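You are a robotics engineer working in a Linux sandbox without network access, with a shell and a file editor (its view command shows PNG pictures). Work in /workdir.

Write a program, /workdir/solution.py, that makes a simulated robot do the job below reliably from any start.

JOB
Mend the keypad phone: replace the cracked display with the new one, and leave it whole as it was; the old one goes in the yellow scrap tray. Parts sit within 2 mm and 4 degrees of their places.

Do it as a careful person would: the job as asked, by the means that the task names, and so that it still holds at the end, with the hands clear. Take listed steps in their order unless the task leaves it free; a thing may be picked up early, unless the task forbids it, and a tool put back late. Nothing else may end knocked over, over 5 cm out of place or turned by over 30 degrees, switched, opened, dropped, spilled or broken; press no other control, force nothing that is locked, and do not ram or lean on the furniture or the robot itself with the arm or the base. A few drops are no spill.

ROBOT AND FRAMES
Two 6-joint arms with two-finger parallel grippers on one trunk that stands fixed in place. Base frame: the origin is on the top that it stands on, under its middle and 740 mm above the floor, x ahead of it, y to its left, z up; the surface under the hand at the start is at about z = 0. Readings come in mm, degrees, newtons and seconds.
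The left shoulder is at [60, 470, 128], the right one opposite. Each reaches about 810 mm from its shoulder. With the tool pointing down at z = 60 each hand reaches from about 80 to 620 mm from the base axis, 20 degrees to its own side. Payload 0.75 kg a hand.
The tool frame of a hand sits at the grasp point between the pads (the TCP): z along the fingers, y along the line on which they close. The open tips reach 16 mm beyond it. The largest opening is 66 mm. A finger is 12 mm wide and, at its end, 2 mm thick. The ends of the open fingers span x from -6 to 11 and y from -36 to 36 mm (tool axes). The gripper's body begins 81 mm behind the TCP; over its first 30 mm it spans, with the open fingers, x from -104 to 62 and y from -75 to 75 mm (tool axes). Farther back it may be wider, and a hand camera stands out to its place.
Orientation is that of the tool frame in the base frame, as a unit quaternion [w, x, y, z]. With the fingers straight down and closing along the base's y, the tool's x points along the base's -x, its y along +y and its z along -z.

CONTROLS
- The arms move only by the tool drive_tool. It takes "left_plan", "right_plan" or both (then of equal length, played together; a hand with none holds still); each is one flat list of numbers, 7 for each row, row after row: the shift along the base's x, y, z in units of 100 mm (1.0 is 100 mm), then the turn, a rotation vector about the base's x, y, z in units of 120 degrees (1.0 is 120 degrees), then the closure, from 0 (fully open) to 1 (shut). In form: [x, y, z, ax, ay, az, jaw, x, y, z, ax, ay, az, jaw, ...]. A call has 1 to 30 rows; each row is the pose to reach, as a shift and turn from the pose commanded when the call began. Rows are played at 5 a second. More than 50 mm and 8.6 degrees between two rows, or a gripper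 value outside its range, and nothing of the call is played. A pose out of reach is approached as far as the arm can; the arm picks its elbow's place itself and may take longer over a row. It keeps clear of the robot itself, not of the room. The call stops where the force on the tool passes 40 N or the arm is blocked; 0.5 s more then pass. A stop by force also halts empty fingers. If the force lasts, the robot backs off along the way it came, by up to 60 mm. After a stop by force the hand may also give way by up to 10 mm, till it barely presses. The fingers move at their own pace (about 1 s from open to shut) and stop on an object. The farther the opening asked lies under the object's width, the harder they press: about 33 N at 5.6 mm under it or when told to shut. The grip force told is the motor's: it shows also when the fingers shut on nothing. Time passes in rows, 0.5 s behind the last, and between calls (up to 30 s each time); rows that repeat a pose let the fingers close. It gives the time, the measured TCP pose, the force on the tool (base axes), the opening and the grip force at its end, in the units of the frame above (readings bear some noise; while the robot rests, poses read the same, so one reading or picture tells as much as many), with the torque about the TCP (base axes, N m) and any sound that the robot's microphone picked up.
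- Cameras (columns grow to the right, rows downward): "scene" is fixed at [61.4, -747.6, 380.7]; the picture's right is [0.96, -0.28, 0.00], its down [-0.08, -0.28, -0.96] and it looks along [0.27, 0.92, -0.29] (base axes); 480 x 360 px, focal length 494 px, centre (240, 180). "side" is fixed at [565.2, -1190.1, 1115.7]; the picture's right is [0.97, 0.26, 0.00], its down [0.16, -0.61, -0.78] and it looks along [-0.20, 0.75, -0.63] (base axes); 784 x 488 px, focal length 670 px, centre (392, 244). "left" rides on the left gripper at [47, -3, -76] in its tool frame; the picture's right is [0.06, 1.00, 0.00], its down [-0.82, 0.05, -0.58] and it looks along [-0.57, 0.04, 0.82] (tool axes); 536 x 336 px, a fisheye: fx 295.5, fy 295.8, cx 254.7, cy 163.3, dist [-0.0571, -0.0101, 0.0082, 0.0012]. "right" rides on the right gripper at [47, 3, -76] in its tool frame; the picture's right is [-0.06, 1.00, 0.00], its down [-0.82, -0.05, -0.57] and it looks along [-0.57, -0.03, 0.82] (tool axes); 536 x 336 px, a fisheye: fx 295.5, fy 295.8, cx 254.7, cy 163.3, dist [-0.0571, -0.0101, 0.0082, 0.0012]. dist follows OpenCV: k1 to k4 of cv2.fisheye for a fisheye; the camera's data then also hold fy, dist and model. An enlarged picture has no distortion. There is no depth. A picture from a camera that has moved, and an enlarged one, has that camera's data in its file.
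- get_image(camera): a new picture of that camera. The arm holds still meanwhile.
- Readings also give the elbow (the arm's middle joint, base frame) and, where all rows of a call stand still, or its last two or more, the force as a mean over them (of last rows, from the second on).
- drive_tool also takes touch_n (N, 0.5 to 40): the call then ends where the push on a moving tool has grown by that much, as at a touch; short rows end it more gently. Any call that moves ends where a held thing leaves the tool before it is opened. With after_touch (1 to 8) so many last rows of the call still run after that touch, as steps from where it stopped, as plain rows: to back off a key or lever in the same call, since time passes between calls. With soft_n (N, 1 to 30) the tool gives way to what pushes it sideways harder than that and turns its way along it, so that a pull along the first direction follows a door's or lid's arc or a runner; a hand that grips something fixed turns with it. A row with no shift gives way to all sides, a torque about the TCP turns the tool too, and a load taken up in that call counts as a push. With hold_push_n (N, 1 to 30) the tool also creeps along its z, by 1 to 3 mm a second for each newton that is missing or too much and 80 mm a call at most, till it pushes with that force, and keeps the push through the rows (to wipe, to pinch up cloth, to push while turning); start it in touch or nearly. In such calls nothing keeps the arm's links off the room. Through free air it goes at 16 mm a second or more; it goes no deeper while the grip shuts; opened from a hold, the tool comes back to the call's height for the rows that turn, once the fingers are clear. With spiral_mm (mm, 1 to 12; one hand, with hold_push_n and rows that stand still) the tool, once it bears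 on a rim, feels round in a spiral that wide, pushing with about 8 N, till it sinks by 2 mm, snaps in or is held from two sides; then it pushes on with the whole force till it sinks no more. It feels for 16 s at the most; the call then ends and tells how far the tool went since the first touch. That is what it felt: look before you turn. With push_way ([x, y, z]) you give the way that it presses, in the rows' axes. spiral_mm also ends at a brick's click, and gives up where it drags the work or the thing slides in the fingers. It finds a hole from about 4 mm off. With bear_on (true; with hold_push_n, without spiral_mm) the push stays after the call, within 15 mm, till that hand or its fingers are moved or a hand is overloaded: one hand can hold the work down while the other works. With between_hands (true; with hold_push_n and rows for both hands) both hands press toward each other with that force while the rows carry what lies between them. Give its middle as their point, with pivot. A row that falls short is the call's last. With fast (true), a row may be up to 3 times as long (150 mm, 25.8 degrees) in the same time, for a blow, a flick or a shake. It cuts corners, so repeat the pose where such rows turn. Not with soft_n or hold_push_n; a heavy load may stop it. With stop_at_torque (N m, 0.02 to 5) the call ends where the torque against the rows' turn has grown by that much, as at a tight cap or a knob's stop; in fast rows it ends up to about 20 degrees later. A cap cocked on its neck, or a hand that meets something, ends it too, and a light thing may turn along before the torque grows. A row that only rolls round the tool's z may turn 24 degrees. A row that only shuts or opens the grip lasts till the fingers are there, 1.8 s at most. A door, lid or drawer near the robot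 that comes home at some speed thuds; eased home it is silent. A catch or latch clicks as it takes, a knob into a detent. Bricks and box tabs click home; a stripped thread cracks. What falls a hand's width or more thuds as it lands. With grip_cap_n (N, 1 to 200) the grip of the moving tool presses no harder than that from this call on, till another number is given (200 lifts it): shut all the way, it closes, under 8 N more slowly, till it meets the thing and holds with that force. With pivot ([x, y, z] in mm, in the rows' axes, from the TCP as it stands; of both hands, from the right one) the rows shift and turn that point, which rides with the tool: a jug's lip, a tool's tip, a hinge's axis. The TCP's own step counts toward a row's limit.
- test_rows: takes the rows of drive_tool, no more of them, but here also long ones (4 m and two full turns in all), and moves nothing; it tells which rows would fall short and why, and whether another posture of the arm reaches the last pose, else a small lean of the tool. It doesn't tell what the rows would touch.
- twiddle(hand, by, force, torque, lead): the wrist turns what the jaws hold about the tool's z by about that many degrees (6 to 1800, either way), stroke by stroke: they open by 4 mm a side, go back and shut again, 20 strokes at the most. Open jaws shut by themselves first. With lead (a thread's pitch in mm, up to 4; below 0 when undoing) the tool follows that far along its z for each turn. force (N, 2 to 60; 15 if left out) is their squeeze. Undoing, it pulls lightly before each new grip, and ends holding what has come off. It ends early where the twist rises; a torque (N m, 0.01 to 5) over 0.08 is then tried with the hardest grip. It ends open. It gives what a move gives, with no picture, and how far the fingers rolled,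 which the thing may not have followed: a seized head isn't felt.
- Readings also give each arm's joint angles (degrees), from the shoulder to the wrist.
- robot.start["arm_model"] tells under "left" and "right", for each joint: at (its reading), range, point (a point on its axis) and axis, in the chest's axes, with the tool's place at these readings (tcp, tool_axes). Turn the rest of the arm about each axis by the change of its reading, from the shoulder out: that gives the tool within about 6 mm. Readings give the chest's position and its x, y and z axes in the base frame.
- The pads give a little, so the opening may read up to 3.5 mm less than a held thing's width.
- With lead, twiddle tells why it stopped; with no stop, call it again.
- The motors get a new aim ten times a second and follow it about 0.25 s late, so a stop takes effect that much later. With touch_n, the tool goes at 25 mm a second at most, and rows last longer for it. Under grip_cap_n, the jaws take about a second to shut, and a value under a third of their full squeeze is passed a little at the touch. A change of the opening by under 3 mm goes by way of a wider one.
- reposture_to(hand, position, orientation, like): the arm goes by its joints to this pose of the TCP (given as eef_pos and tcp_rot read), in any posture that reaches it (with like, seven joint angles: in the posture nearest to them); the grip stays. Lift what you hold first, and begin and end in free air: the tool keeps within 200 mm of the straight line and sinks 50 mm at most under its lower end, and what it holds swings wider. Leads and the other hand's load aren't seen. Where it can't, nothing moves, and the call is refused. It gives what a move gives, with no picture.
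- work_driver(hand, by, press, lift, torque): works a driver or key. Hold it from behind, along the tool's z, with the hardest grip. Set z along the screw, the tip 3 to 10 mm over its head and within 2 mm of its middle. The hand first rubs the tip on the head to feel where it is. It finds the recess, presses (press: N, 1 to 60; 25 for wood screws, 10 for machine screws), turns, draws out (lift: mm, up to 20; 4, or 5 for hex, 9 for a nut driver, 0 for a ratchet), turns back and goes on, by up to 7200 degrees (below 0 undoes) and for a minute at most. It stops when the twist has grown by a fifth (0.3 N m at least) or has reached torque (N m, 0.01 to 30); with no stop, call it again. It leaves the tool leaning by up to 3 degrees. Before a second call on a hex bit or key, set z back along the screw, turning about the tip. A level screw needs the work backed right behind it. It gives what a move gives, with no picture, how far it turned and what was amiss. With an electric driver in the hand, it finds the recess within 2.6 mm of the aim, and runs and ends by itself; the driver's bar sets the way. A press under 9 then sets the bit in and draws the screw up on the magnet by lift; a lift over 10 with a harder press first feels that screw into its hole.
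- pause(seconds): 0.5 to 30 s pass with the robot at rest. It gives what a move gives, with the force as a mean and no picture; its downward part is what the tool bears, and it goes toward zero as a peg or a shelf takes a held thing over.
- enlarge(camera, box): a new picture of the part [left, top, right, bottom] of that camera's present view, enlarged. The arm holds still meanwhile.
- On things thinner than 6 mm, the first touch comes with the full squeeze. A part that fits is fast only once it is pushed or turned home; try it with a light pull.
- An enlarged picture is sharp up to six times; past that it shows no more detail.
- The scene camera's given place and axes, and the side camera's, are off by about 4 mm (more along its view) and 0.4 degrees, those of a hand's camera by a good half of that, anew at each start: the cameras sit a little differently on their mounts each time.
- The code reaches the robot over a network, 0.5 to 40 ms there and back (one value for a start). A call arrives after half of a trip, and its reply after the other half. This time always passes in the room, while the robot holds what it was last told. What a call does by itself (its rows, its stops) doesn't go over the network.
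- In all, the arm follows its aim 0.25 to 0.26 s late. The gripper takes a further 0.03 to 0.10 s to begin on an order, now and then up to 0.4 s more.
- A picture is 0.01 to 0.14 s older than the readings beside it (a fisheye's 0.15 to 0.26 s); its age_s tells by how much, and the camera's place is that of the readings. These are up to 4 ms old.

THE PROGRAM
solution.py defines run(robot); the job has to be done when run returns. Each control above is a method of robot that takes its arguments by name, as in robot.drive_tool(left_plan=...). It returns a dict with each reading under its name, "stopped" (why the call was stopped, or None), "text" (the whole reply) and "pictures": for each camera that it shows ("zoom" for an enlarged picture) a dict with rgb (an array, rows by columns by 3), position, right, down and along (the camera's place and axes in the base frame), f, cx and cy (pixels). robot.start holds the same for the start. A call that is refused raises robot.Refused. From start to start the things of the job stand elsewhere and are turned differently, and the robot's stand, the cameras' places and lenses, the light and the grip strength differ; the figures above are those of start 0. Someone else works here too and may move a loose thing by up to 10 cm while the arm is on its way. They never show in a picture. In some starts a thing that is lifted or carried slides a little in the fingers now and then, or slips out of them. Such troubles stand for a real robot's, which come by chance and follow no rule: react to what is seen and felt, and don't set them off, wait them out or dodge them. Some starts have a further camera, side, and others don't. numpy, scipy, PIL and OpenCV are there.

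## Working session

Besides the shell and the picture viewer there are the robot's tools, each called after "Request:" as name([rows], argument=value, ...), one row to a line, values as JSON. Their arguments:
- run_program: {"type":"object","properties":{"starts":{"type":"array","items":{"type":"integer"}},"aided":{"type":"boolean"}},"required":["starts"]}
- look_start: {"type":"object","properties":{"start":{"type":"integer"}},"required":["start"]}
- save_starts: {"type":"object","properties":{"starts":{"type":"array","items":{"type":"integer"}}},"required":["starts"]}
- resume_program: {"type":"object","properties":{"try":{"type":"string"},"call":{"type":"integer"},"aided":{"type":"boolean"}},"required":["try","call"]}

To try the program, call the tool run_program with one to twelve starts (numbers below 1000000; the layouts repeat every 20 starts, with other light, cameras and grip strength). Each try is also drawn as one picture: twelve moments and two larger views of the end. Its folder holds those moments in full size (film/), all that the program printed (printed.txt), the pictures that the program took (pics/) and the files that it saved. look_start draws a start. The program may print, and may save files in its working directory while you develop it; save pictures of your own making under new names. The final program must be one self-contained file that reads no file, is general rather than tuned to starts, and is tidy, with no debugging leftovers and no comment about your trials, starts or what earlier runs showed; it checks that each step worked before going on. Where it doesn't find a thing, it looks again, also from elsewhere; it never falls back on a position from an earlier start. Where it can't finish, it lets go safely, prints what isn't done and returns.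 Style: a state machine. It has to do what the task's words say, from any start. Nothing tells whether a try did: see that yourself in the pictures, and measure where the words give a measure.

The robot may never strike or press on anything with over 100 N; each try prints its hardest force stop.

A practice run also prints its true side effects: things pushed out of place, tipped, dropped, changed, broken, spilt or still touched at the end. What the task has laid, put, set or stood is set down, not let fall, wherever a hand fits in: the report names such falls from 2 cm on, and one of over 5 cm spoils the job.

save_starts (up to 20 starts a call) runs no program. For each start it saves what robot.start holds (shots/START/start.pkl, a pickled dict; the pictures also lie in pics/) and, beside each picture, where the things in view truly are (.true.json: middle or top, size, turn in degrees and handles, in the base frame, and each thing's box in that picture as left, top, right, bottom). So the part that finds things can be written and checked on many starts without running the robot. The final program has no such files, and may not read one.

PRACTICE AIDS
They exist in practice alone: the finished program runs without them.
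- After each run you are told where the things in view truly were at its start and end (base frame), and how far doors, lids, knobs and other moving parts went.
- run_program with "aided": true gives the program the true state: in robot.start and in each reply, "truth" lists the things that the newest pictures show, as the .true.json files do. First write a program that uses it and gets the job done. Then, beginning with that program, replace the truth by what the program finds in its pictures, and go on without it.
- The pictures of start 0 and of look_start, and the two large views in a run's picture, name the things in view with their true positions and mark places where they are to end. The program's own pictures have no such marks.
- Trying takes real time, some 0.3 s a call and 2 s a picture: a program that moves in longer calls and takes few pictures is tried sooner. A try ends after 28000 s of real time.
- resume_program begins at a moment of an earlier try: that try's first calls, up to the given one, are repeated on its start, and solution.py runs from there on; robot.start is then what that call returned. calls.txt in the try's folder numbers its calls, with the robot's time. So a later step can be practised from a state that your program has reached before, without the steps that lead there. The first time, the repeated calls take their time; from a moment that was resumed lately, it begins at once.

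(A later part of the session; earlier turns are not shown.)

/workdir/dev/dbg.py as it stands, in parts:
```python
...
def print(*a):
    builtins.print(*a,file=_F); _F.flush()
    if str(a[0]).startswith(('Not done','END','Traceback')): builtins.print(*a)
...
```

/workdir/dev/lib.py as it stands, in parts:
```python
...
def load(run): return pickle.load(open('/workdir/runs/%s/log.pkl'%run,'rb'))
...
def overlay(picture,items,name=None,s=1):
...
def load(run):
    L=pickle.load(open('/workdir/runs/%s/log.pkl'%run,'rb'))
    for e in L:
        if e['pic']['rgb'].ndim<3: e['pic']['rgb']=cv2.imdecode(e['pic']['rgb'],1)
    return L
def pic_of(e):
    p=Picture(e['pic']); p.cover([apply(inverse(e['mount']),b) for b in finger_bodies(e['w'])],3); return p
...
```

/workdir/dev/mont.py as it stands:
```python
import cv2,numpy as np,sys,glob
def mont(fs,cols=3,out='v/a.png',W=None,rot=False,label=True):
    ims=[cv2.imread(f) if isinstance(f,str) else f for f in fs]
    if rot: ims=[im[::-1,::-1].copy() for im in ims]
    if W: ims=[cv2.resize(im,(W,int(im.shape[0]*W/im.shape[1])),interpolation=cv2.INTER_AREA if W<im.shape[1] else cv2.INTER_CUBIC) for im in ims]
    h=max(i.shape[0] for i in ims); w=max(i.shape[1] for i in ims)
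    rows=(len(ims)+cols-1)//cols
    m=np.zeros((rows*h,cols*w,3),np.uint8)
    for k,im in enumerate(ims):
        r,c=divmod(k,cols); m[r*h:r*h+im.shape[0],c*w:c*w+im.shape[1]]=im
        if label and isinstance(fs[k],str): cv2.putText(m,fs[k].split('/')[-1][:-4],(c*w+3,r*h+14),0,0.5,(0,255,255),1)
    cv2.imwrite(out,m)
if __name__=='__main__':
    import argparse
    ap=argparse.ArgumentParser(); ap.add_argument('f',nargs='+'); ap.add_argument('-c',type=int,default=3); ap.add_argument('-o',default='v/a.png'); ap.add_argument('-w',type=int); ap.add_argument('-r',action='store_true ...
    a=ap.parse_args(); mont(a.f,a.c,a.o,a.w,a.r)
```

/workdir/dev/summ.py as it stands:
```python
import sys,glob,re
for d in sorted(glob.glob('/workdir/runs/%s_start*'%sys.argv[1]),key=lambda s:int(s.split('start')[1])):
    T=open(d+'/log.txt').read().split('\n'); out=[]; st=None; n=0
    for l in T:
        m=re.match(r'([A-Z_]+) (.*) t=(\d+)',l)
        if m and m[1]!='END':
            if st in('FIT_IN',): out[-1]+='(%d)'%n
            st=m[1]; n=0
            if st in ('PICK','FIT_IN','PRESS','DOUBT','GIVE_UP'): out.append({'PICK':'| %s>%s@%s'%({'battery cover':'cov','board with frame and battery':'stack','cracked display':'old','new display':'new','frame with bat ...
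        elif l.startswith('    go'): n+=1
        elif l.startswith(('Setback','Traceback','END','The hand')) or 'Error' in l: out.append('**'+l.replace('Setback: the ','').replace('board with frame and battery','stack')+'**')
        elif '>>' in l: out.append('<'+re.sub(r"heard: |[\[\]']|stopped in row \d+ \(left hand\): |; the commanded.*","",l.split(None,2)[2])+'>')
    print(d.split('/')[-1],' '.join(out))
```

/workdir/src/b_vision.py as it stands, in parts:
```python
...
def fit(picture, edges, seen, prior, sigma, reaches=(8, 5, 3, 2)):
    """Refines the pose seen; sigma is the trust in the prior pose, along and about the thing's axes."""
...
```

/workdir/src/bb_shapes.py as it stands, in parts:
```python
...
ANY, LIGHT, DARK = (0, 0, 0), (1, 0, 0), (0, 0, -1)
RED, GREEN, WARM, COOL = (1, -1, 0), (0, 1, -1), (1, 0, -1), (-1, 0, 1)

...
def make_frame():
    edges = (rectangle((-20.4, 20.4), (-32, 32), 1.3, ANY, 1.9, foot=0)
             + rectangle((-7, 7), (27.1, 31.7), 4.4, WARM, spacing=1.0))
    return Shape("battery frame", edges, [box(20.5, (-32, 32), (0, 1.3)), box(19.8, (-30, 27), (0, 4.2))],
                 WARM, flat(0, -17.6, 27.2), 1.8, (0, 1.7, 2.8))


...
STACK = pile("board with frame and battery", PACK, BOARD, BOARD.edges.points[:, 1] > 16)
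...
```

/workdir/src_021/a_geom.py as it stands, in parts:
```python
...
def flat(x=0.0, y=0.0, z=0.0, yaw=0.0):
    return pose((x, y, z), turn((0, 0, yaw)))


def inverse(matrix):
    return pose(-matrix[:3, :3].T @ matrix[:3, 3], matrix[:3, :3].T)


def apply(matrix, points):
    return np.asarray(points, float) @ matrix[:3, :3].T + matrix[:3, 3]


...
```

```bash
            stations = []
        return [self.places[JIG] @ station for station in stations] + [goal]

    def carry(self, goal):
        """Carries the held part, just clear of the phone, to above its goal."""
        bench, height = self.bench, 36.0 if self.part in (OLD, NEW) else 41.0
        lowest = self.part.corners(self.places[self.part])[:, 2].min()
        way = [level(self.places[self.part])] + self.way_to(goal)
        tools = [flat(*place[:2, 3], height, yaw_of(place)) @ inverse(bench.in_hand) for place in way]
        if tilt_of(self.places[self.part]) > 5:
            self.move(raised(self.arm.tool, max(18 - lowest, 1)), pace=5, free=False)
        self.move(tools[0], pace=8, free=False)
        self.cross(*tools[1:], pace=22)

    def touch_down(self, target, depths=(4, 7, 10)):
        """Aims ever deeper under the target until the hand stays behind."""
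        for depth in depths:
            self.move(target @ flat(z=depth), pace=3, free=False)
            if offset(target, self.arm.tool)[2] < depth - 3:
                break

    def release(self):
        part, self.bench.held = self.bench.held, None
        self.places[part] = self.arm.tool @ self.bench.in_hand
        self.arm.set_jaw(part.width + (9 if part in (OLD, NEW) else 14))
        self.move(raised(self.arm.tool, 25), pace=5, free=False)

    def put_down(self):
        """Lowers what is between the fingers onto whatever is under it, and lets go."""
        arm, part = self.arm, self.bench.held
        if part:
            self.lost[part], self.bench.held = arm.tool @ self.bench.in_hand, None
            del self.places[part]
        self.touch_down(arm.tool, range(4, int(tip_of(arm.tool)[2]) + 12, 4))
        arm.rest()
        arm.set_jaw(arm.opening + 8)

    # Finding things

    def view(self, shape):
        """Goes where the hand's camera has the thing in full view, and takes a picture."""
        place = level(self.places[shape])
        if shape is TRAY:
            place = flat(*place[:3, 3])
        height = max(shape.high[2] + 32, CLEAR_HEIGHT - place[2, 3])
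        tools = [place @ facing(place) @ hand(0, y, height + up)
                 for y, up in ((shape.high[1] - 18, 0), (shape.high[1] - 35, 30), (0, 45))]
        self.travel(next((tool for tool in tools if self.arm.reaches(tool)), tools[0]))
        return self.bench.look()

    def seek_near(self, shape, last):
        """Looks round the place where a thing last was; it may have fallen there and lie aslant."""
        spin = level(last) @ facing(last)
        for along, back, yaw in ((0, 45, 0), (0, 35, -90), (-60, 45, 0), (60, 45, 0), (0, 35, 90)):
            centre = flat(*apply(spin, (0, along, 0))[:2], 0, yaw_of(spin))
            tool = centre @ flat(yaw=yaw) @ hand(0, back, 100)
            if self.arm.reaches(tool) and -100 < heading(tool) < 150:
                self.travel(tool)
                planes = [raised(centre, z) for z in (1, 14, 27)]
                planes += [raised(centre, z) @ pose(axes=turn((pitch, 0, 0)))
                           for z in (0, 14, 28) for pitch in (-22, 22, -45, 45)]
                if self.bench.spot(self.bench.look(WIDE_VIEW), shape, planes[:1 if shape is TRAY else None], 60):
                    return True
        return False

    def seek(self, shape):
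        """Looks for a thing: first round where it last was, then from one lookout after another."""
        last = self.places.pop(shape, self.lost.get(shape))
        if last is not None:
            self.lost[shape] = last
        self.arm.set_jaw(OPENING)
        found = last is not None and self.seek_near(shape, last)
        for x, y, z in LOOKOUTS:
            if not found:
                self.travel(hand(x, y, z), 100, 35)
                planes = [flat(x, y - 90, floor) for floor in ((0,) if shape in (JIG, TRAY) else (2, 18))]
                found = self.bench.spot(self.bench.look(WIDE_VIEW), shape, planes, 0.6 * z + 55)
        if not found:
            raise Trouble("the %s was not found" % shape.name)
        self.lost.pop(shape, None)

    def measure(self, shape):
        """Measures a thing from close by; tells whether it lies, whole, about where it was expected."""
        for _ in range(3):
            before, picture = self.places[shape], self.view(shape)
            if not self.bench.confirm(picture, shape):
                return False
            if misfit(shape, self.places[shape], before)[0] < 8:
                break
        return not shape.pieces or self.bench.is_whole(picture, shape)

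    def locate(self, shape):
        """Measures a thing, seeking it if it is not where it was; tells whether it is still in one piece."""
        if shape in self.places and self.measure(shape):
            return True
        if not shape.pieces:
            self.seek(shape)
            if not self.measure(shape):
                self.lost[shape] = self.places.pop(shape)
                raise Trouble("the %s could not be measured" % shape.name)
            return True
        last = self.lost[shape] = self.places.pop(shape, self.lost.get(shape))
        self.lost[BATTERY] = last @ inverse(shape.seat) @ BATTERY.seat
        try:
            self.locate(BATTERY)
        finally:
            self.lost.pop(BATTERY, None)
        del self.lost[shape]
        self.places[shape] = self.places.pop(BATTERY) @ inverse(BATTERY.seat) @ shape.seat
        whole = self.measure(shape)
        while not whole:
            shape = self.split(shape)
            if not shape.pieces or self.measure(shape):
                break
        return whole

    def split(self, shape):
        """From now on the pieces of a pile are handled singly; the upper one is to be lifted off first."""
        upper, lower = shape.pieces
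        index = self.to_fit.index(shape)
        self.to_fit[index:index + 1] = [lower, upper]
        self.lost[lower] = self.places.pop(shape)
        self.places[upper] = self.lost[lower] @ inverse(shape.seat) @ upper.seat
        self.loose_on_top = [upper]
        return upper

    # Judging

    def is_fast(self):
        """Whether the catch of the present part, if it has one, was heard to take."""
        while self.arm.sounds:
            self.catches = np.clip(self.catches + {"snap": 1, "pop": -1}.get(self.arm.sounds.pop(0), 0), 0, 2)
        return self.catches >= CATCHES.get(self.part, 0)

    def has_arrived(self):
        place = self.places[self.part]
        if self.purpose == SCRAP:
            middle = apply(inverse(self.places[TRAY]), place[:3, 3])
            return bool(TRAY.spans(middle, -12)) and middle[2] < 16
        beside, above = misfit(self.part, place, self.goal)
        return self.purpose == HOME and beside < 1.3 and above < 1.3

    def topmost(self, thing):
        """The part that has to be lifted first to lay this thing free, or else the thing itself."""
        for _ in self.to_fit:
            thing = next((part for part in reversed(self.to_fit) if part is not thing and part in self.places
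                          and thing in self.places and self.bench.lies_on(part, thing)), thing)
        return thing

    def choose_grip(self, part, place):
        """The y and z for the fingertips, and whether they rest there on what lies under the part."""
        usual, height, highest = part.grip
        half, offers = part.width / 2, []
        for y in usual + np.array((0, 6, -6, 12, -12, 18, -18))[:7 if part.high[1] > 30 else 5]:
            swept = self.bench.floor(part, place, y, half - 0.5, half + 4.5)
            offers.append((20 * max(swept - height, 0) + 200 * (swept > highest) + abs(y - usual), y, swept))
            if swept < height:
                break
        _, y, swept = min(offers)
        floor = self.bench.floor(part, place, y, half + 4, half + 4.5)
        if part in (OLD, NEW, BOARD, STACK) and floor > max(height - 2.2, swept - 0.6):
            return y, min(floor, highest), True
        return y, np.clip(swept + 0.8, height, highest - 0.6), False

    # States

    def make_room(self):
        other = Arm(self.robot, "right")
        other.go(pose((320, -330, 250), other.read[:3, :3]), pace=35)
        return self.find_jig

    def find_jig(self):
        arm, places = self.arm, self.places
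        places.clear()
        arm.set_jaw(OPENING)
        for lookout in LOOKOUTS:
            self.travel(hand(*lookout), 100, 35)
            if arm.find_mount():
                break
        self.seek(JIG)
        for _ in range(2):
            places[COVER] = self.bench.seat_of(COVER)
            self.travel(places[JIG] @ hand(0, 62, 90))
            if not self.bench.confirm(arm.photo(), JIG):
                raise Trouble("the jig could not be measured")
            seen = inverse(arm.camera) @ places[JIG]
            places[JIG] = flat(*places[JIG][:2, 3], 0, yaw_of(places[JIG]))
            arm.error = gap(arm.read, places[JIG] @ inverse(seen) @ inverse(arm.mount))
        places.update({part: self.bench.seat_of(part) for part in (OLD, STACK, COVER)})
        return self.plan

    def plan(self):
        """Chooses the next part and its purpose: what lies in the way is laid aside first."""
        if not self.to_fit and self.scrapped:
            if self.tray_checked:
                return self.withdraw
            self.scrapped, self.tray_checked = False, True
        missing = [part for part in (*reversed(self.to_fit), OLD) if part in self.lost]
        if missing and not self.loose_on_top:
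            self.locate(missing[0])
            return self.plan
        wanted = self.to_fit[0] if self.scrapped else OLD
        in_the_way = self.loose_on_top + [part for part in reversed(self.to_fit) if part is not wanted
                                          and part in self.places and self.bench.lies_on(part, JIG)]
        self.part = self.topmost(in_the_way[0] if in_the_way else wanted)
        self.purpose = ASIDE if self.part is not wanted or in_the_way else HOME if self.scrapped else SCRAP
        return self.find_goal

    def find_goal(self):
        bench = self.bench
        self.arm.set_jaw(OPENING)
        if self.purpose == ASIDE:
            side = -1
            for _ in range(2):
                self.travel(self.places[JIG] @ hand(45 * side, 135, 190))
                bench.map_table(bench.look((30, 0, 480, 336)))
                self.goal = bench.free_place(self.part)
                if bench.on_jig(self.goal)[0] * side > 0:
                    break
                side = -side
        elif self.purpose == SCRAP:
            self.locate(TRAY)
            self.goal = flat(*self.places[TRAY][:2, 3], 4, yaw_of(self.places[JIG]))
        else:
            self.goal = bench.seat_of(self.part)
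        return self.find_part

    def find_part(self):
        if not self.locate(self.part):
            return self.plan
        return self.finish if self.has_arrived() else self.pick

    def pick(self):
        arm, bench, part = self.arm, self.bench, self.part
        spin = facing(self.places[part])
        y, z, _ = self.choose_grip(part, self.places[part] @ spin)
        arm.set_jaw(part.width + 9)
        self.travel(self.places[part] @ spin @ hand(0, y, z + 15))
        if not bench.confirm(bench.look(), part):
            raise Trouble("the %s is no longer where it was" % part.name)
        place = self.places[part] @ spin
        y, z, on_floor = self.choose_grip(part, place)
        for attempt in range(10):
            if on_floor:
                self.touch_down(place @ hand(0, y, z))
            else:
                self.move(place @ hand(0, y, z), pace=4)
            miss = tip_of(inverse(place) @ arm.tool) - (0, y, z)
            if np.all(np.abs(miss) < np.array((1.6, 3.0, 1.6 if on_floor else 0.6)) + 0.12 * attempt):
                break
            self.move(place @ hand(0, y, z + 12), pace=4, free=False)
        else:
            raise Trouble("the fingers did not get down beside the " + part.name)
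        arm.set_jaw(0, grip_cap_n=GRIP_FORCE)
        if not self.grips(part):
            raise Trouble("the fingers did not close on the " + part.name)
        bench.held, bench.in_hand = part, inverse(hand(0, y + miss[1], z + miss[2])) @ spin
        self.move(raised(arm.tool, 20 if part is COVER else 14), pace=3, free=False)
        bench.look()
        if part in CATCHES and self.is_fast():
            self.catches = CATCHES[part] - 1
        if self.purpose == HOME and spin is HALF_TURN:
            self.purpose, self.goal = ASIDE, bench.free_place(part)
        return self.fit_in if self.purpose == HOME else self.lay

    def lay(self):
        if self.purpose == SCRAP and heading(self.goal @ inverse(self.bench.in_hand)) > 150:
            self.goal = self.goal @ HALF_TURN
        self.carry(self.goal)
        picture = self.bench.look()
        if self.purpose == SCRAP and not self.bench.is_over_tray(picture):
            raise Trouble("the tray is no longer where it was")
        target = self.goal @ inverse(self.bench.in_hand)
        self.move(raised(target, 12), pace=8)
        self.touch_down(target)
        self.arm.rest()
        self.release()
        self.loose_on_top = [part for part in self.loose_on_top if part is not self.part]
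        return self.check

    def fit_in(self):
        """Sets the part on its guides and, pressing lightly, slides it toward the seat until it sinks in."""
        bench, part = self.bench, self.part
        self.carry(self.goal)
        for _ in range(5):
            self.move(raised(self.goal, part.rim + 6.5) @ inverse(bench.in_hand), pace=4)
            bench.look()
            seated, trim = self.goal @ inverse(bench.in_hand), np.array((0, 0, part.rim - 3.0, 0, 0, 0))
            for _ in range(4 if part is NEW else 7):
                self.move(moved(seated, trim), pace=2, free=False)
                bench.look()
                beside, above = misfit(part, self.places[part], self.goal)
                if beside < 0.8 and above < 2.0 or max(beside, above) < 1.0 or part in CATCHES and self.is_fast():
                    return self.push
                miss = gap(self.goal, self.places[part])
                trim = np.clip(trim - 0.8 * miss * (1, 1, 0, 0, 0, 1), -4, 4)
                trim[2] = miss[2] - 4
            self.move(raised(self.goal, part.rim + 16) @ inverse(bench.in_hand), pace=4, free=False)
        self.misfits += 1
        raise Trouble("the %s did not go into its seat" % part.name)

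    def push(self):
        """Pushes straight down, harder and harder, until the catch takes, and lets go."""
        start = self.arm.tool
        for depth in (6, 10, 14):
            if not self.is_fast():
                self.move(raised(start, -depth), pace=3, free=False)
        self.release()
        return self.check

    def press(self):
        """Presses the seated part home with shut fingers."""
        part = self.part
        top = self.goal @ hand(0, part.grip[0], 1.3 if part is FRAME else part.high[2])
        self.arm.set_jaw(0, grip_cap_n=10)
        self.travel(raised(top, 10))
        for depth in (5, 10, 16, 22):
            if not self.is_fast():
                self.move(raised(top, -depth), pace=3, free=False)
        self.move(raised(top, 25), pace=5, free=False)
        if self.is_fast():
            return self.check
        print("Setback: the catch of the %s did not take" % part.name)
        self.setbacks, self.misfits = self.setbacks + 1, self.misfits + 1
        self.loose_on_top = [part]
        return self.plan if self.setbacks <= SETBACKS else self.give_up

    def check(self):
        self.arm.set_jaw(OPENING)
        if not self.locate(self.part):
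            return self.plan
        if self.has_arrived():
            return self.finish
        if self.purpose == ASIDE:
            return self.doubt if self.misfits > 1 else self.plan
        self.misfits += self.purpose == HOME
        raise Trouble("the %s does not lie in its place" % self.part.name)

    def finish(self):
        if not self.is_fast():
            return self.press
        if self.purpose == SCRAP:
            self.scrapped = True
        else:
            self.fitted.append(self.to_fit.pop(0))
        self.misfits = 0
        return self.plan

    def doubt(self):
        """A part would not go in: a pile is taken apart, and the part under it is looked at again."""
        self.misfits = 0
        if self.part.pieces:
            self.split(self.part)
        if self.fitted:
            self.to_fit.insert(0, self.fitted.pop())
        return self.plan

    def recover(self):
        """Lays aside what the hand still holds, or else gets the fingers clear; then plans afresh."""
        arm = self.arm
        if self.bench.held and self.purpose != ASIDE:
            self.purpose, self.goal = ASIDE, self.bench.free_place(self.part)
            self.move(raised(arm.tool, 8), pace=4, free=False)
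            self.bench.look()
            return self.lay
        if arm.jaw == 1 and arm.opening > 3:
            self.put_down()
        self.rise(CLEAR_HEIGHT)
        return self.plan if self.part else self.find_jig

    def give_up(self):
        if not self.scrapped:
            print("Not done: the cracked display is not known to be in the scrap tray.")
        for part in self.to_fit:
            print("Not done: the %s is not fitted." % part.name)
        try:
            if self.arm.jaw == 1 and self.arm.opening > 3:
                self.put_down()
            self.withdraw()
        except (Trouble, self.robot.Refused) as trouble:
            print("The hand could not be withdrawn:", trouble)

    def withdraw(self):
        self.rise(140)


def run(robot):
    Job(robot).run()
E
sed -i 's/^CLEAR_HEIGHT = 58.0/CLEAR_HEIGHT, GRIP_FORCE, SETBACKS = 58.0, 30.0, 14/' src/e_job.py
git --version 2>/dev/null; mv src/d_job.py src_021/d_job_old.py
cat > build.sh <<'E'
#!/bin/bash
cd /workdir
cat src/a_geom.py src/b_vision.py src/bb_shapes.py src/c_arm.py src/d_bench.py src/e_job.py > solution.py
if [ "$1" != final ]; then
  echo "VERBOSE=True; DROP=${1:-0}; STATES='make_room find_jig plan find_goal find_part pick lay fit_in push press check finish doubt recover give_up withdraw'.split()" >> solution.py
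  cat dev/dbg.py >> solution.py
fi
python -c "import ast;ast.parse(open('solution.py').read())" && wc -l solution.py
E
sed -i "s/'bb_shapes','c_arm')/'bb_shapes','c_arm','d_bench','e_job')/" dev/lib.py
python - <<'E'
s=open('/workdir/dev/dbg.py').read()
s=s.replace("self.steps[0][0].name if self.steps else ''","(self.part.name+' '+self.purpose) if self.part else ''")
s=s.replace("if name in ('check','pick','find_part'): show_truth()","if name in ('check','pick','find_part') or (name=='plan' and len(LOG)>n0): show_truth()").replace("DEV['state']=name\n","DEV['state']=name; n0=len(LOG)\n")
s=s.replace("len(job.steps),len(LOG)))","len(job.to_fit)+(not job.scrapped),len(LOG)))").replace("    print('given mount sd',np.std(DEV['given'],0))\n","")
s=s.replace("DEV['truth']=r.get('truth'); return r","""DEV['truth']=r.get('truth')
        if 'heard' in r.get('text',''): print('      >>',DEV['t'],['in picture '+r['text'].split('heard')[1][:20]])
        return r
    def drive_tool(self,**k):
        job=DEV['job']
        if DEV.get('drop') is not None and 'left_plan' in k:
            rows=np.array(k['left_plan']).reshape(-1,7); n=DEV['drop']
            if n>=len(rows): DEV['drop']-=len(rows)
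            else:
                DEV['drop']=None; DEV['drops']=DEV.get('drops',0)+1
                rows=np.r_[rows,np.repeat(rows[-1:],3,0)][:min(30,n+4)]; rows[n:n+2,6]=1-(job.part.width+5)/66
                self._r.drive_tool(left_plan=rows.ravel().tolist())
                r=dict(self._r.drive_tool(left_plan=[0,0,0,0,0,0,1]*6)); r['stopped']='dev drop'
                # resync the commanded pose with the aim kept by Arm
                DEV['resync']=moved(job.arm.forward(job.arm.aim)[0],rows[-1,:6]*([100]*3+[120]*3))
                print('      >>',DEV['t'],['DROP row %d'%n]); return r
        return self._r.drive_tool(**k)""")
s=s.replace("def run(robot):","""_play=Arm.play
def play(self,*a,**k):
    r=_play(self,*a,**k)
    if DEV.get('resync') is not None: self.aim=self.joints_for(DEV.pop('resync'),self.q)[0]
    return r
Arm.play=play
_carry=Job.carry
def carry(self,goal):
    R=DEV['rng']
    if DEV.get('drops',0)<DROP and R.random()<0.55:
        way=[self.places[self.part]]+self.way_to(goal); rows=[]
        for a,b in zip(way,way[1:]):
            g=gap(level(a),b); n=int(max(size(g[:2]),4*abs(g[5]))/22)+1
            for t in np.arange(n)/n:
                p=self.bench.on_jig(moved(level(a),g*t)); rows.append(0.25 if abs(g[5])>30 else 1.0 if abs(p[0])<95 and abs(p[1])<110 else 0.3)
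        DEV['arm_drop']=int(R.choice(len(rows),p=np.array(rows)/sum(rows)))
    try: return _carry(self,goal)
    finally: DEV['drop']=DEV['arm_drop']=None
Job.carry=carry
_cross=Job.cross
def cross(self,*a,**k):
    if DEV.get('arm_drop') is not None: DEV['drop']=DEV['arm_drop']; DEV['arm_drop']=None
    return _cross(self,*a,**k)
Job.cross=cross
_whole=Bench.is_whole
def is_whole(self,picture,shape):
    r=_whole(self,picture,shape); print('      whole',shape.name[:9],r); return r
Bench.is_whole=is_whole
def run(robot):
    DEV['rng']=np.random.default_rng(int(time.time()*1000)%2**31+int(abs(robot.start['left_eef_pos'][0])*10))""")
open('/workdir/dev/dbg.py','w').write(s)
s=open('/workdir/dev/summ.py').read()
s=s.replace("""'| %s@%s'%(m[2][:9].replace(' ','_'),m[3])}""","""'| %s>%s@%s'%({'battery cover':'cov','board with frame and battery':'stack','cracked display':'old','new display':'new','frame with battery':'pack','circuit board':'board','battery frame':'frame'}.get(m[2][:-6].strip() if m[2][-1]!='e' or m[2][-2]=='d' else m[2][:-5],m[2][:4]),m[2].split()[-1][0],m[3])}""").replace("('PICK','LAY','FIT_IN','PRESS','RECOVER','GIVE_UP')","('PICK','FIT_IN','PRESS','DOUBT','GIVE_UP')").replace("'Setback','Not done',","'Setback',").replace("out.append('\\n     **'+l+'**')","out.append('**'+l.replace('Setback: the ','').replace('board with frame and battery','stack')+'**')")
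open('/workdir/dev/summ.py','w').write(s)
E
./build.sh 0
cat > /tmp/a.py <<'E'
exec(open('dev/lib.py').read())
import glob
class A: pass
for d in sorted(glob.glob('runs/021_*')):
    L=load(d[5:]); out=[]
    for i,e in enumerate(L):
        F=[f for f in e['fits'] if f['name']==STACK.name]
        if F and e['state'] in('find_part','check') and F[-1]['share']>.6 and len(F)<3:
            seen=F[-1]['seen']; p=pic_of(e); sh=[];S=[]
            for edges in STACK.layers:
                r=fit(p,edges,seen,seen,(3,3,.3,.3,.3,2)); S.append(r.share); sh.append(apply(inverse(seen)@r.seen,edges.points)[:,:2]-edges.points[:,:2])
            out.append('%.1f/%.2f'%(np.ptp(np.concatenate(sh),axis=0).max(),min(S)))
    print(d[-7:],*out)
E
python /tmp/a.py
```

```text
1454 solution.py
_start0 0.2/0.90 0.3/0.92 0.3/0.91
_start1 0.2/0.87
start10 0.2/0.90 0.2/0.94 0.2/0.92 0.3/0.97
start12 0.2/0.86 0.2/0.94 0.3/0.81 0.4/0.90 0.4/0.92 0.5/0.84
start13 0.2/0.91 0.4/0.94 0.3/0.88 0.4/0.78
start15 0.3/0.92 0.2/0.84 0.2/0.81 0.5/0.75
start18 0.2/0.72 0.6/0.66 0.2/0.88 0.8/0.41
_start3 0.3/0.94 0.3/0.94 0.2/0.93 0.4/0.95
_start5 0.3/0.88 0.3/0.95 0.2/0.81 0.6/0.95
_start7 0.3/0.72 0.7/0.50 0.5/0.50 1.9/0.53 0.8/0.53 0.8/0.50
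_start8 0.1/0.91 0.6/0.53 0.4/1.00
_start9 0.1/0.66 0.6/0.47 0.6/0.34 0.4/0.59
```

```bash
cd /workdir && cat > /tmp/a.py <<'E'
exec(open('dev/lib.py').read())
ims=[]
for d in ('021_start7','021_start9','021_start18','021_start8'):
    L=load(d); out=[]
    for i,e in enumerate(L):
        F=[f for f in e['fits'] if f['name']==STACK.name]
        if F and e['state'] in('find_part','check') and F[-1]['share']>.6 and len(F)<3:
            seen=F[-1]['seen']; p=pic_of(e); sh=[];S=[];it=[]
            for edges in STACK.layers:
                r=fit(p,edges,seen,seen,(3,3,.3,.3,.3,2)); S.append(r.share); sh.append((apply(inverse(seen)@r.seen,edges.points)[:,:2]-edges.points[:,:2]).mean(0)); it.append((edges,r.seen))
            print(d,i,np.array(S),np.array(sh).ravel())
            if min(S)<.55 and len(ims)<6 and (d,i) not in (('021_start7',16),): ims.append(overlay(p,it,s=1.3)[40:520,150:550])
mont(ims,3)
E
python /tmp/a.py
```

```text
021_start7 11 [0.91 0.72 0.98] [-0.   -0.01  0.06 -0.07 -0.   -0.04]
021_start7 15 [1.  0.5 1. ] [-0.   -0.01 -0.6  -0.29  0.   -0.03]
021_start7 33 [1.  0.5 1. ] [-0.   -0.    0.24 -0.33  0.01 -0.01]
021_start7 36 [1.   0.53 1.  ] [ 0.    0.09  0.13 -1.19  0.06 -1.06]
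021_start7 43 [0.95 0.53 0.95] [ 0.02 -0.01 -0.51 -0.05 -0.05 -0.12]
021_start7 44 [0.92 0.5  0.98] [ 0.02 -0.   -0.36  0.48 -0.08  0.11]
021_start9 12 [0.92 0.66 0.99] [-0.   -0.    0.04  0.02 -0.   -0.01]
021_start9 16 [0.95 0.47 1.  ] [ 0.   -0.01  0.21  0.47 -0.01 -0.02]
021_start9 38 [0.95 0.34 1.  ] [-0.   -0.01 -0.4   0.43 -0.   -0.04]
021_start9 43 [0.95 0.59 0.98] [-0.01 -0.   -0.   -0.2   0.01 -0.05]
021_start18 11 [0.93 0.72 0.98] [-0.    0.   -0.06 -0.02  0.   -0.08]
021_start18 15 [0.95 0.66 1.  ] [ 0.   -0.01  0.12  0.22 -0.   -0.13]
021_start18 32 [0.93 0.88 1.  ] [ 0.   -0.   -0.    0.01  0.   -0.13]
021_start18 37 [0.95 0.41 0.98] [-0.02 -0.01  0.22  0.29  0.1  -0.1 ]
021_start8 11 [0.91 1.   1.  ] [-0.   -0.   -0.09  0.04  0.   -0.04]
021_start8 15 [1.   0.53 1.  ] [ 0.01  0.   -0.08 -0.35  0.01 -0.1 ]
021_start8 33 [1. 1. 1.] [ 0.02  0.   -0.3   0.01  0.   -0.1 ]
```

View /workdir/v/a.png

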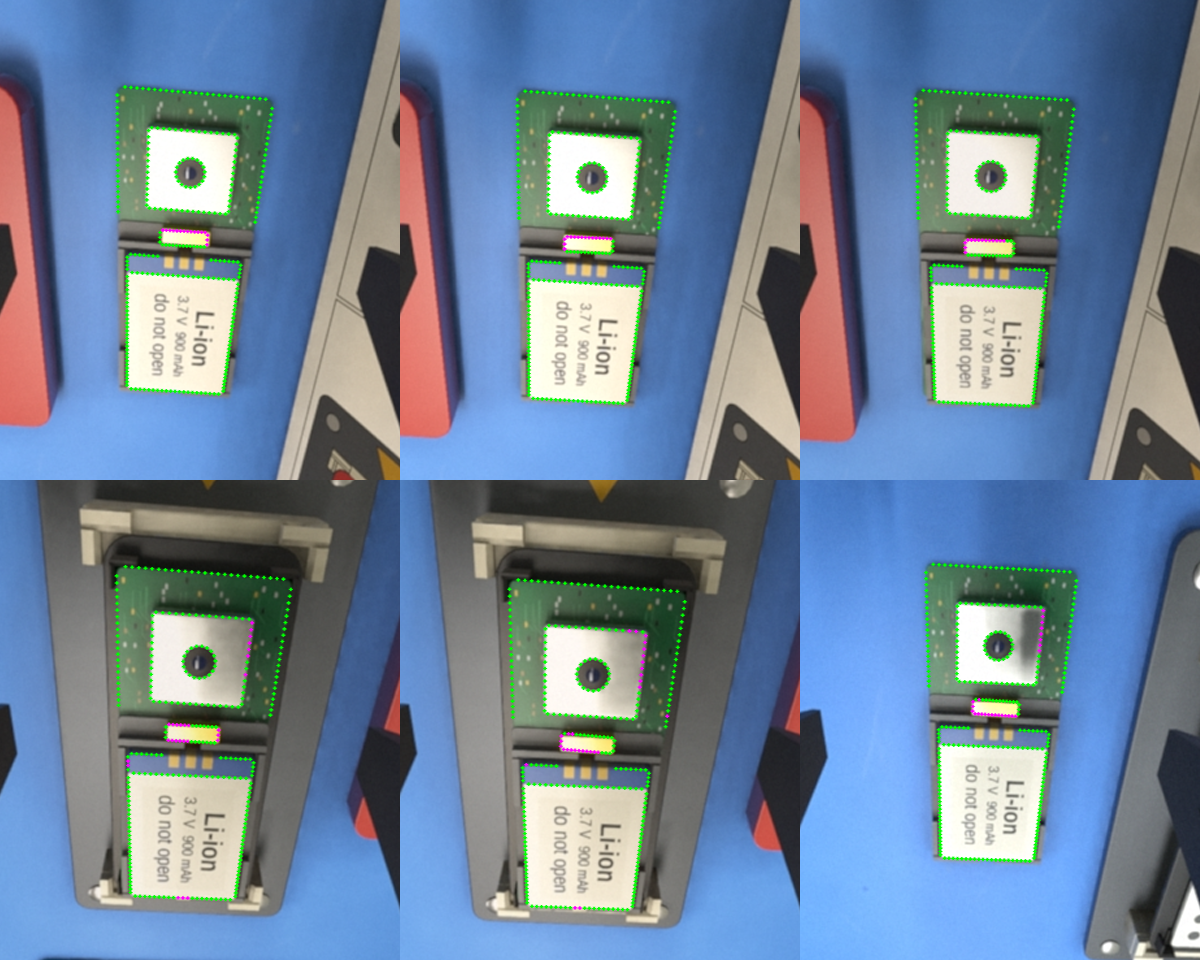

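```bash
cd /workdir && python - <<'E'
def sub(f,a,b):
    s=open(f).read(); assert s.count(a)==1,(f,a,s.count(a)); open(f,'w').write(s.replace(a,b))
S='src/bb_shapes.py'
sub(S,"(27.1, 31.7), 4.4, WARM, spacing","(27.1, 31.7), 4.4, GOLD, spacing")
sub(S,"WARM, flat(0, -17.6","GOLD, flat(0, -17.6")
sub(S,"RED, GREEN, WARM, COOL = (1, -1, 0), (0, 1, -1), (1, 0, -1), (-1, 0, 1)","RED, GREEN, WARM, COOL, GOLD = (1, -1, 0), (0, 1, -1), (1, 0, -1), (-1, 0, 1), (1, 0, -0.3)")
E
python /tmp/a.py | cut -c1-90 | head -12; ./build.sh 0
```

```text
021_start7 11 [0.91 1.   0.98] [-0.   -0.01 -0.    0.03 -0.   -0.04]
021_start7 15 [1. 1. 1.] [-0.   -0.01 -0.04  0.11  0.   -0.03]
021_start7 33 [1. 1. 1.] [-0.   -0.   -0.02  0.11  0.01 -0.01]
021_start7 36 [1. 1. 1.] [ 0.    0.09 -0.03 -0.96  0.06 -1.06]
021_start7 43 [0.95 1.   0.95] [ 0.02 -0.01 -0.17 -0.07 -0.05 -0.12]
021_start7 44 [0.92 1.   0.98] [ 0.02 -0.   -0.43  0.11 -0.08  0.11]
021_start9 12 [0.92 1.   0.99] [-0.   -0.   -0.01  0.05 -0.   -0.01]
021_start9 16 [0.95 1.   1.  ] [ 0.   -0.01 -0.02  0.08 -0.01 -0.02]
021_start9 38 [0.95 1.   1.  ] [-0.   -0.01 -0.03  0.06 -0.   -0.04]
021_start9 43 [0.95 1.   0.98] [-0.01 -0.   -0.07  0.01  0.01 -0.05]
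021_start18 11 [0.93 1.   0.98] [-0.    0.   -0.01  0.02  0.   -0.08]
021_start18 15 [0.95 1.   1.  ] [ 0.   -0.01 -0.01 -0.03 -0.   -0.13]
1454 solution.pyTraceback (most recent call last):
  File "/tmp/a.py", line 13, in <module>
    mont(ims,3)
    ~~~~^^^^^^^
  File "/workdir/dev/mont.py", line 6, in mont
    h=max(i.shape[0] for i in ims); w=max(i.shape[1] for i in ims)
ValueError: max() iterable argument is empty
```

Request:
run_program(starts=[4,8], aided=true)

```text
start 4: the program ran to its end; ended at 251 s after 142 calls; force stops 0; side effects: kp board is still touched; kp frame is still touched; picture: runs/022_start4/film.png
truly, at the start (base frame, mm): new display middle [183.0, 220.0, 14.0], turned -90.0 degrees; front shell middle [213.0, 30.0, 24.0], turned -90.0 degrees; battery cover middle [213.0, 30.0, 29.0], turned -90.0 degrees; yellow scrap tray top [318.0, 245.0, 4.0], turned 90.0 degrees; leaflet middle [518.0, 71.0, 133.0], turned -89.0 degrees; scrap tray middle [318.0, 245.0, 12.0], turned -90.0 degrees; wide camera middle [285.0, -385.0, 15.0], turned -90.0 degrees; loudspeaker middle [229.0, -385.0, 15.0], turned -90.0 degrees; card reader middle [341.0, -385.0, 15.0], turned -90.0 degrees
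truly, at the end (base frame, mm): new display middle [213.0, 56.0, 24.0], turned -90.0 degrees; keypad middle [213.0, 5.0, 24.0], turned -90.0 degrees; circuit board middle [317.0, 24.0, 13.0], turned 1.0 degrees; block battery middle [337.0, 24.0, 15.0], turned 1.0 degrees; front shell middle [213.0, 30.0, 24.0], turned -90.0 degrees; battery frame middle [335.0, 24.0, 14.0], turned 1.0 degrees; battery cover middle [113.0, 105.0, 7.0], turned -1.0 degrees; cracked display middle [312.0, 241.0, 6.0], turned -90.0 degrees; yellow scrap tray top [318.0, 245.0, 4.0], turned 90.0 degrees; leaflet middle [518.0, 71.0, 133.0], turned -89.0 degrees; scrap tray middle [318.0, 245.0, 12.0], turned -90.0 degrees; card reader middle [341.0, -385.0, 15.0], turned -90.0 degrees; wide camera middle [285.0, -385.0, 15.0], turned -90.0 degrees; loudspeaker middle [229.0, -385.0, 15.0], turned -90.0 degrees; camera bezel middle [341.0, -443.0, 15.0], turned -90.0 degrees; zoom camera middle [285.0, -443.0, 15.0], turned -90.0 degrees
Traceback (most recent call last):
  File "solution.py", line 1449, in run
    try: job.run()
         ~~~~~~~^^
  File "solution.py", line 894, in run
    state = state()
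  File "solution.py", line 1390, in g
    try: return f(self,*a)
                ~^^^^^^^^^
  File "solution.py", line 1232, in fit_in
    self.carry(self.goal)
    ~~~~~~~~~~^^^^^^^^^^^
  File "solution.py", line 1432, in carry
    try: return _carry(self,goal)
                ~~~~~~^^^^^^^^^^^
  File "solution.py", line 956, in carry
    way = [level(self.places[self.part])] + self.way_to(goal)
                                            ~~~~~~~~~~~^^^^^^
  File "solution.py", line 947, in way_to
    stations = stations[sides[0] == 0:3 - (sides[1] == 0)]
               ~~~~~~~~^^^^^^^^^^^^^^^^^^^^^^^^^^^^^^^^^^^
TypeError: slice indices must be integers or None or have an __index__ method

END t=251 steps left 2, pictures 35

start 8: the program ran to its end; ended at 307 s after 169 calls; force stops 0; side effects: kp board is still touched; kp frame is still touched; picture: runs/022_start8/film.png
truly, at the start (base frame, mm): new display middle [283.0, 170.0, 14.0], turned -90.0 degrees; front shell middle [313.0, -20.0, 24.0], turned -90.0 degrees; battery cover middle [313.0, -20.0, 29.0], turned -90.0 degrees; yellow scrap tray top [418.0, 195.0, 4.0], turned 90.0 degrees; scrap tray middle [418.0, 195.0, 12.0], turned -90.0 degrees; leaflet middle [638.0, 88.0, 133.0], turned -91.0 degrees; loudspeaker middle [329.0, -435.0, 15.0], turned -90.0 degrees; wide camera middle [385.0, -435.0, 15.0], turned -90.0 degrees; headphone socket middle [273.0, -435.0, 16.0], turned -90.0 degrees; card reader middle [441.0, -435.0, 15.0], turned -90.0 degrees; vibration motor middle [329.0, -493.0, 15.0], turned -90.0 degrees
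truly, at the end (base frame, mm): new display middle [313.0, 6.0, 24.0], turned -90.0 degrees; keypad middle [313.0, -45.0, 24.0], turned -90.0 degrees; circuit board middle [209.0, -14.0, 18.0], turned 1.0 degrees; block battery middle [229.0, -14.0, 19.0], turned 1.0 degrees; front shell middle [313.0, -20.0, 24.0], turned -90.0 degrees; battery frame middle [227.0, -14.0, 18.0], turned 1.0 degrees; battery cover middle [205.0, 52.0, 7.0], turned 1.0 degrees; cracked display middle [408.0, 195.0, 6.0], turned -89.0 degrees; yellow scrap tray top [418.0, 195.0, 4.0], turned 90.0 degrees; loudspeaker middle [329.0, -435.0, 15.0], turned -90.0 degrees; headphone socket middle [273.0, -435.0, 16.0], turned -90.0 degrees; wide camera middle [385.0, -435.0, 15.0], turned -90.0 degrees; scrap tray middle [418.0, 195.0, 12.0], turned -90.0 degrees; vibration motor middle [329.0, -493.0, 15.0], turned -90.0 degrees; earpiece middle [273.0, -493.0, 15.0], turned -90.0 degrees; zoom camera middle [385.0, -493.0, 15.0], turned -90.0 degrees
Traceback (most recent call last):
  File "solution.py", line 1449, in run
    try: job.run()
         ~~~~~~~^^
  File "solution.py", line 894, in run
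    state = state()
  File "solution.py", line 1390, in g
    try: return f(self,*a)
                ~^^^^^^^^^
  File "solution.py", line 1232, in fit_in
    self.carry(self.goal)
    ~~~~~~~~~~^^^^^^^^^^^
  File "solution.py", line 1432, in carry
    try: return _carry(self,goal)
                ~~~~~~^^^^^^^^^^^
  File "solution.py", line 956, in carry
    way = [level(self.places[self.part])] + self.way_to(goal)
                                            ~~~~~~~~~~~^^^^^^
  File "solution.py", line 947, in way_to
    stations = stations[sides[0] == 0:3 - (sides[1] == 0)]
               ~~~~~~~~^^^^^^^^^^^^^^^^^^^^^^^^^^^^^^^^^^^
TypeError: slice indices must be integers or None or have an __index__ method

END t=307 steps left 2, pictures 39
```

```bash
cd /workdir && python dev/summ.py 022
```

```text
022_start4 | cov>a@30 <pop> | stack>a@82 <pop> | old>s@144 | new>h@193 fit_in(4) | stack>h@235 fit_in **Traceback (most recent call last):** **TypeError: slice indices must be integers or None or have an __index__ method** **END t=251 steps left 2, pictures 35**
022_start8 | cov>a@31 <pop> | stack>a@80 **fingers did not get down beside the stack** | stack>a@138 <pop> | old>s@207 | new>h@255 fit_in(4) | stack>h@292 fit_in **Traceback (most recent call last):** **TypeError: slice indices must be integers or None or have an __index__ method** **END t=307 steps left 2, pictures 39**
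```

```bash
cd /workdir && grep -A32 "^PICK board" runs/022_start8/log.txt | head -36 | cut -c1-150; grep -A16 "^LAY battery cover" runs/022_start4/log.txt | cut -c1-170
```

```text
PICK board with frame and battery aside t=80 err [ 0.19  4.96  0.94 -2.89  1.21  0.08]
    go 84.3 [ -0.05 -12.19  58.  ] miss [-5.53 -2.27 -2.48 -0.61  1.52 -0.24] F [-2.6  6.9 -1.1] w 49.7
    go 86.3 [ -0.05 -12.19  39.24] miss [-5.53 -2.77 -0.02 -0.77  1.54  0.17] F [ 0.2 -0.7  1.7] w 49.7
      #12 jig* n124 s0.95 at [ 2.66 -0.8  -0.47 -0.03 -0.15  0.16]
      #12 board wit n194 s0.94 at [-0.08  0.02 26.07 -0.21 -0.13  0.03]
    go 88.7 [ -0.07 -11.98  24.62] miss [-10.17  -3.71  10.29  -1.26   1.69  -0.27] F [-4.4  1.8 13. ] w 49.0
    go 90.7 [ -0.1  -11.94  36.62] miss [-4.44 -2.96 -1.01 -0.69  1.6  -0.03] F [-3.4  6.3 -0.6] w 49.7
    go 92.8 [ -0.07 -11.98  24.62] miss [-6.57 -4.51  4.69 -1.19  1.12 -0.09] F [-0.2  0.9  2. ] w 49.7
    go 94.8 [ -0.1  -11.94  36.62] miss [-3.94 -1.56 -3.71 -0.78  1.51 -0.35] F [-2.   2.4  0. ] w 49.7
    go 96.8 [ -0.07 -11.98  24.62] miss [-4.87 -2.91  4.39 -1.11  1.21  0.23] F [0.  0.6 6.1] w 49.7
    go 98.7 [ -0.1  -11.94  36.62] miss [-5.64 -1.16 -4.71 -0.61  1.67 -0.11] F [-2.3  5.5 -0.9] w 49.7
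    go 100.7 [ -0.07 -11.98  24.62] miss [-6.27 -2.41  4.99 -1.18  1.62  0.22] F [-4.3  4.4  9.6] w 49.3
    go 102.6 [ -0.1  -11.94  36.62] miss [-4.64 -2.56 -1.81 -0.94  1.36 -0.19] F [-2.4  3.8 -0.8] w 49.7
    go 104.8 [ -0.07 -11.98  24.62] miss [-7.37 -4.41  4.69 -1.43  1.37 -0.02] F [-4.8  5.7  6.5] w 49.3
    go 107.0 [ -0.1  -11.94  36.62] miss [-4.04 -2.96 -0.91 -0.94  1.52 -0.11] F [-3.3  6.8  0.2] w 49.7
    go 109.1 [ -0.07 -11.98  24.62] miss [-5.17 -4.21  4.69 -1.35  1.29  0.07] F [-1.6  2.7  5. ] w 49.7
    go 111.1 [ -0.1  -11.94  36.62] miss [-4.14 -2.96 -1.31 -0.86  1.45  0.22] F [-2.5  2.8 -0.8] w 49.7
    go 113.2 [ -0.07 -11.98  24.62] miss [-5.07 -4.71  4.49 -1.35  1.29 -0.02] F [-1.8  1.8  6.3] w 49.7
    go 115.2 [ -0.1  -11.94  36.62] miss [-4.34 -3.26 -2.41 -0.86  1.44  0.06] F [ 1.6 -3.2 -1.1] w 49.7
    go 117.4 [ -0.07 -11.98  24.62] miss [-4.87 -4.31  4.39 -1.34  1.46  0.06] F [-1.4 -1.8 11.8] w 49.3
    go 119.3 [ -0.1  -11.94  36.62] miss [-5.04 -2.26 -3.91 -0.69  1.6  -0.03] F [ 0.  -0.8 -1.7] w 49.7
    go 121.3 [ -0.07 -11.98  24.62] miss [-6.17 -4.21  4.79 -1.26  1.38  0.23] F [-1.5  0.1  8.7] w 49.3
    go 123.2 [ -0.1  -11.94  36.62] miss [-4.74 -2.16 -3.81 -0.77  1.68 -0.03] F [-0.3  2.  -0.3] w 49.7
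    go 125.2 [ -0.07 -11.98  24.62] miss [-5.87 -3.41  4.89 -1.02  1.45  0.06] F [-2.5  2.   8.4] w 49.7
    go 127.2 [ -0.1  -11.94  36.62] miss [-6.14 -2.86 -2.71 -0.61  1.66 -0.52] F [-0.2  2.3 -0.7] w 49.7
      T: new display [-30, 190, 14] y0 t0; circuit board [0, 0, 29] y0 t0; block battery [0, -19, 31] y0 t0; battery frame [0, -17, 30] y0 t0; battery
Setback: the fingers did not get down beside the board with frame and battery
RECOVER board with frame and battery aside t=127 err [-2.33  5.89  1.43 -2.85  1.37 -0.07]
    go 129.5 [ -6.5  -15.32  58.  ] miss [-4.8  -2.   -3.43 -0.27  1.47  0.12] F [-0.7 -0.1 -1.1] w 49.7
PLAN board with frame and battery aside t=130 err [-2.33  5.89  1.43 -2.85  1.37 -0.07]
FIND_GOAL board with frame and battery aside t=130 err [-2.33  5.89  1.43 -2.85  1.37 -0.07]
    go 134.2 [-45. 135. 190.] miss [-1.39 -2.65  4.13 -1.4   1.17  0.1 ] F [ 1.3 -3.   0. ] w 65.9
      #13 jig* n253 s0.95 at [-7.09  3.84  4.68  0.77  0.38  0.45]
--
PICK board with frame and battery aside t=138 err [ 0.31  4.84  0.65 -2.98  1.27  0.  ]
    go 141.7 [ -0.25 -12.25  58.  ] miss [-0.14  0.12 -1.69  0.15  0.16 -0.27] F [-3.1  5.6  0.1] w 49.7
LAY battery cover aside t=46 err [-4.81  2.87 -0.57 -1.37 -0.55  0.02]
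    go 47.5 [ 0.12 -0.57 45.61] miss [-1.71  0.12  0.23  0.22  0.26 -0.08] F [ 0.6 -1.1 -1.4] w 46.8
    go 55.0 [-105.22   69.97   45.61] miss [ 0.13 -2.15  4.53 -0.36 -1.37  0.  ] F [ 0.4 -3.6 -1.3] w 46.8
      #8 battery c n131 s1.00 at [-104.36   67.76   45.41   -1.09   -0.78   90.01]
    go 57.5 [-105.14   69.98   16.64] miss [ 0.1   1.82 -1.91  0.31 -1.32 -0.33] F [ 0.1 -0.6  1.5] w 46.8
    go 59.9 [-105.14   69.96    0.64] miss [ 2.1   1.14  4.09 -0.04 -1.77 -0.33] F [ 0.9  1.2 14.2] w 46.8
    go 64.6 [-102.54   70.47   30.14] miss [ 1.3   0.5   1.3  -0.15 -1.26 -0.33] F [ 0.   1.  -2.6] w 61.8
CHECK battery cover aside t=65 err [-4.81  2.87 -0.57 -1.37 -0.55  0.02]
    go 68.3 [-101.29   70.61   58.  ] miss [ 1.   -0.3   1.96 -0.03 -1.27 -0.44] F [ 0.8 -0.6 -1.7] w 65.7
    go 70.4 [-140.28   71.26   58.  ] miss [ 0.13  0.49  2.03 -0.15 -1.74 -0.18] F [ 0.4 -3.  -0.3] w 65.7
      #9 battery c n176 s0.97 at [-100.78   70.1    -0.03   -0.18   -1.5    89.28]
      T: new display [-30, 190, 14] y0 t0; circuit board [0, 0, 29] y0 t0; block battery [0, -20, 31] y0 t0; battery frame [0, -18, 30] y0 t0; battery cover [-100, 75, 7]
PLAN battery cover aside t=70 err [-4.81  2.87 -0.57 -1.37 -0.55  0.02]
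FIND_GOAL board with frame and battery aside t=70 err [-4.81  2.87 -0.57 -1.37 -0.55  0.02]
    go 76.1 [-45. 135. 190.] miss [ 0.93 -2.11  2.23 -0.82  2.02 -0.31] F [-1.4 -0.3 -1.6] w 65.7
      #10 jig* n252 s0.94 at [-8.34  0.33  4.13  0.63  0.17  0.11]
    go 79.0 [ 45. 135. 190.] miss [ 0.06 -1.25 -3.07  0.36  0.61 -0.45] F [-0.6  2.1 -1.9] w 65.7
```

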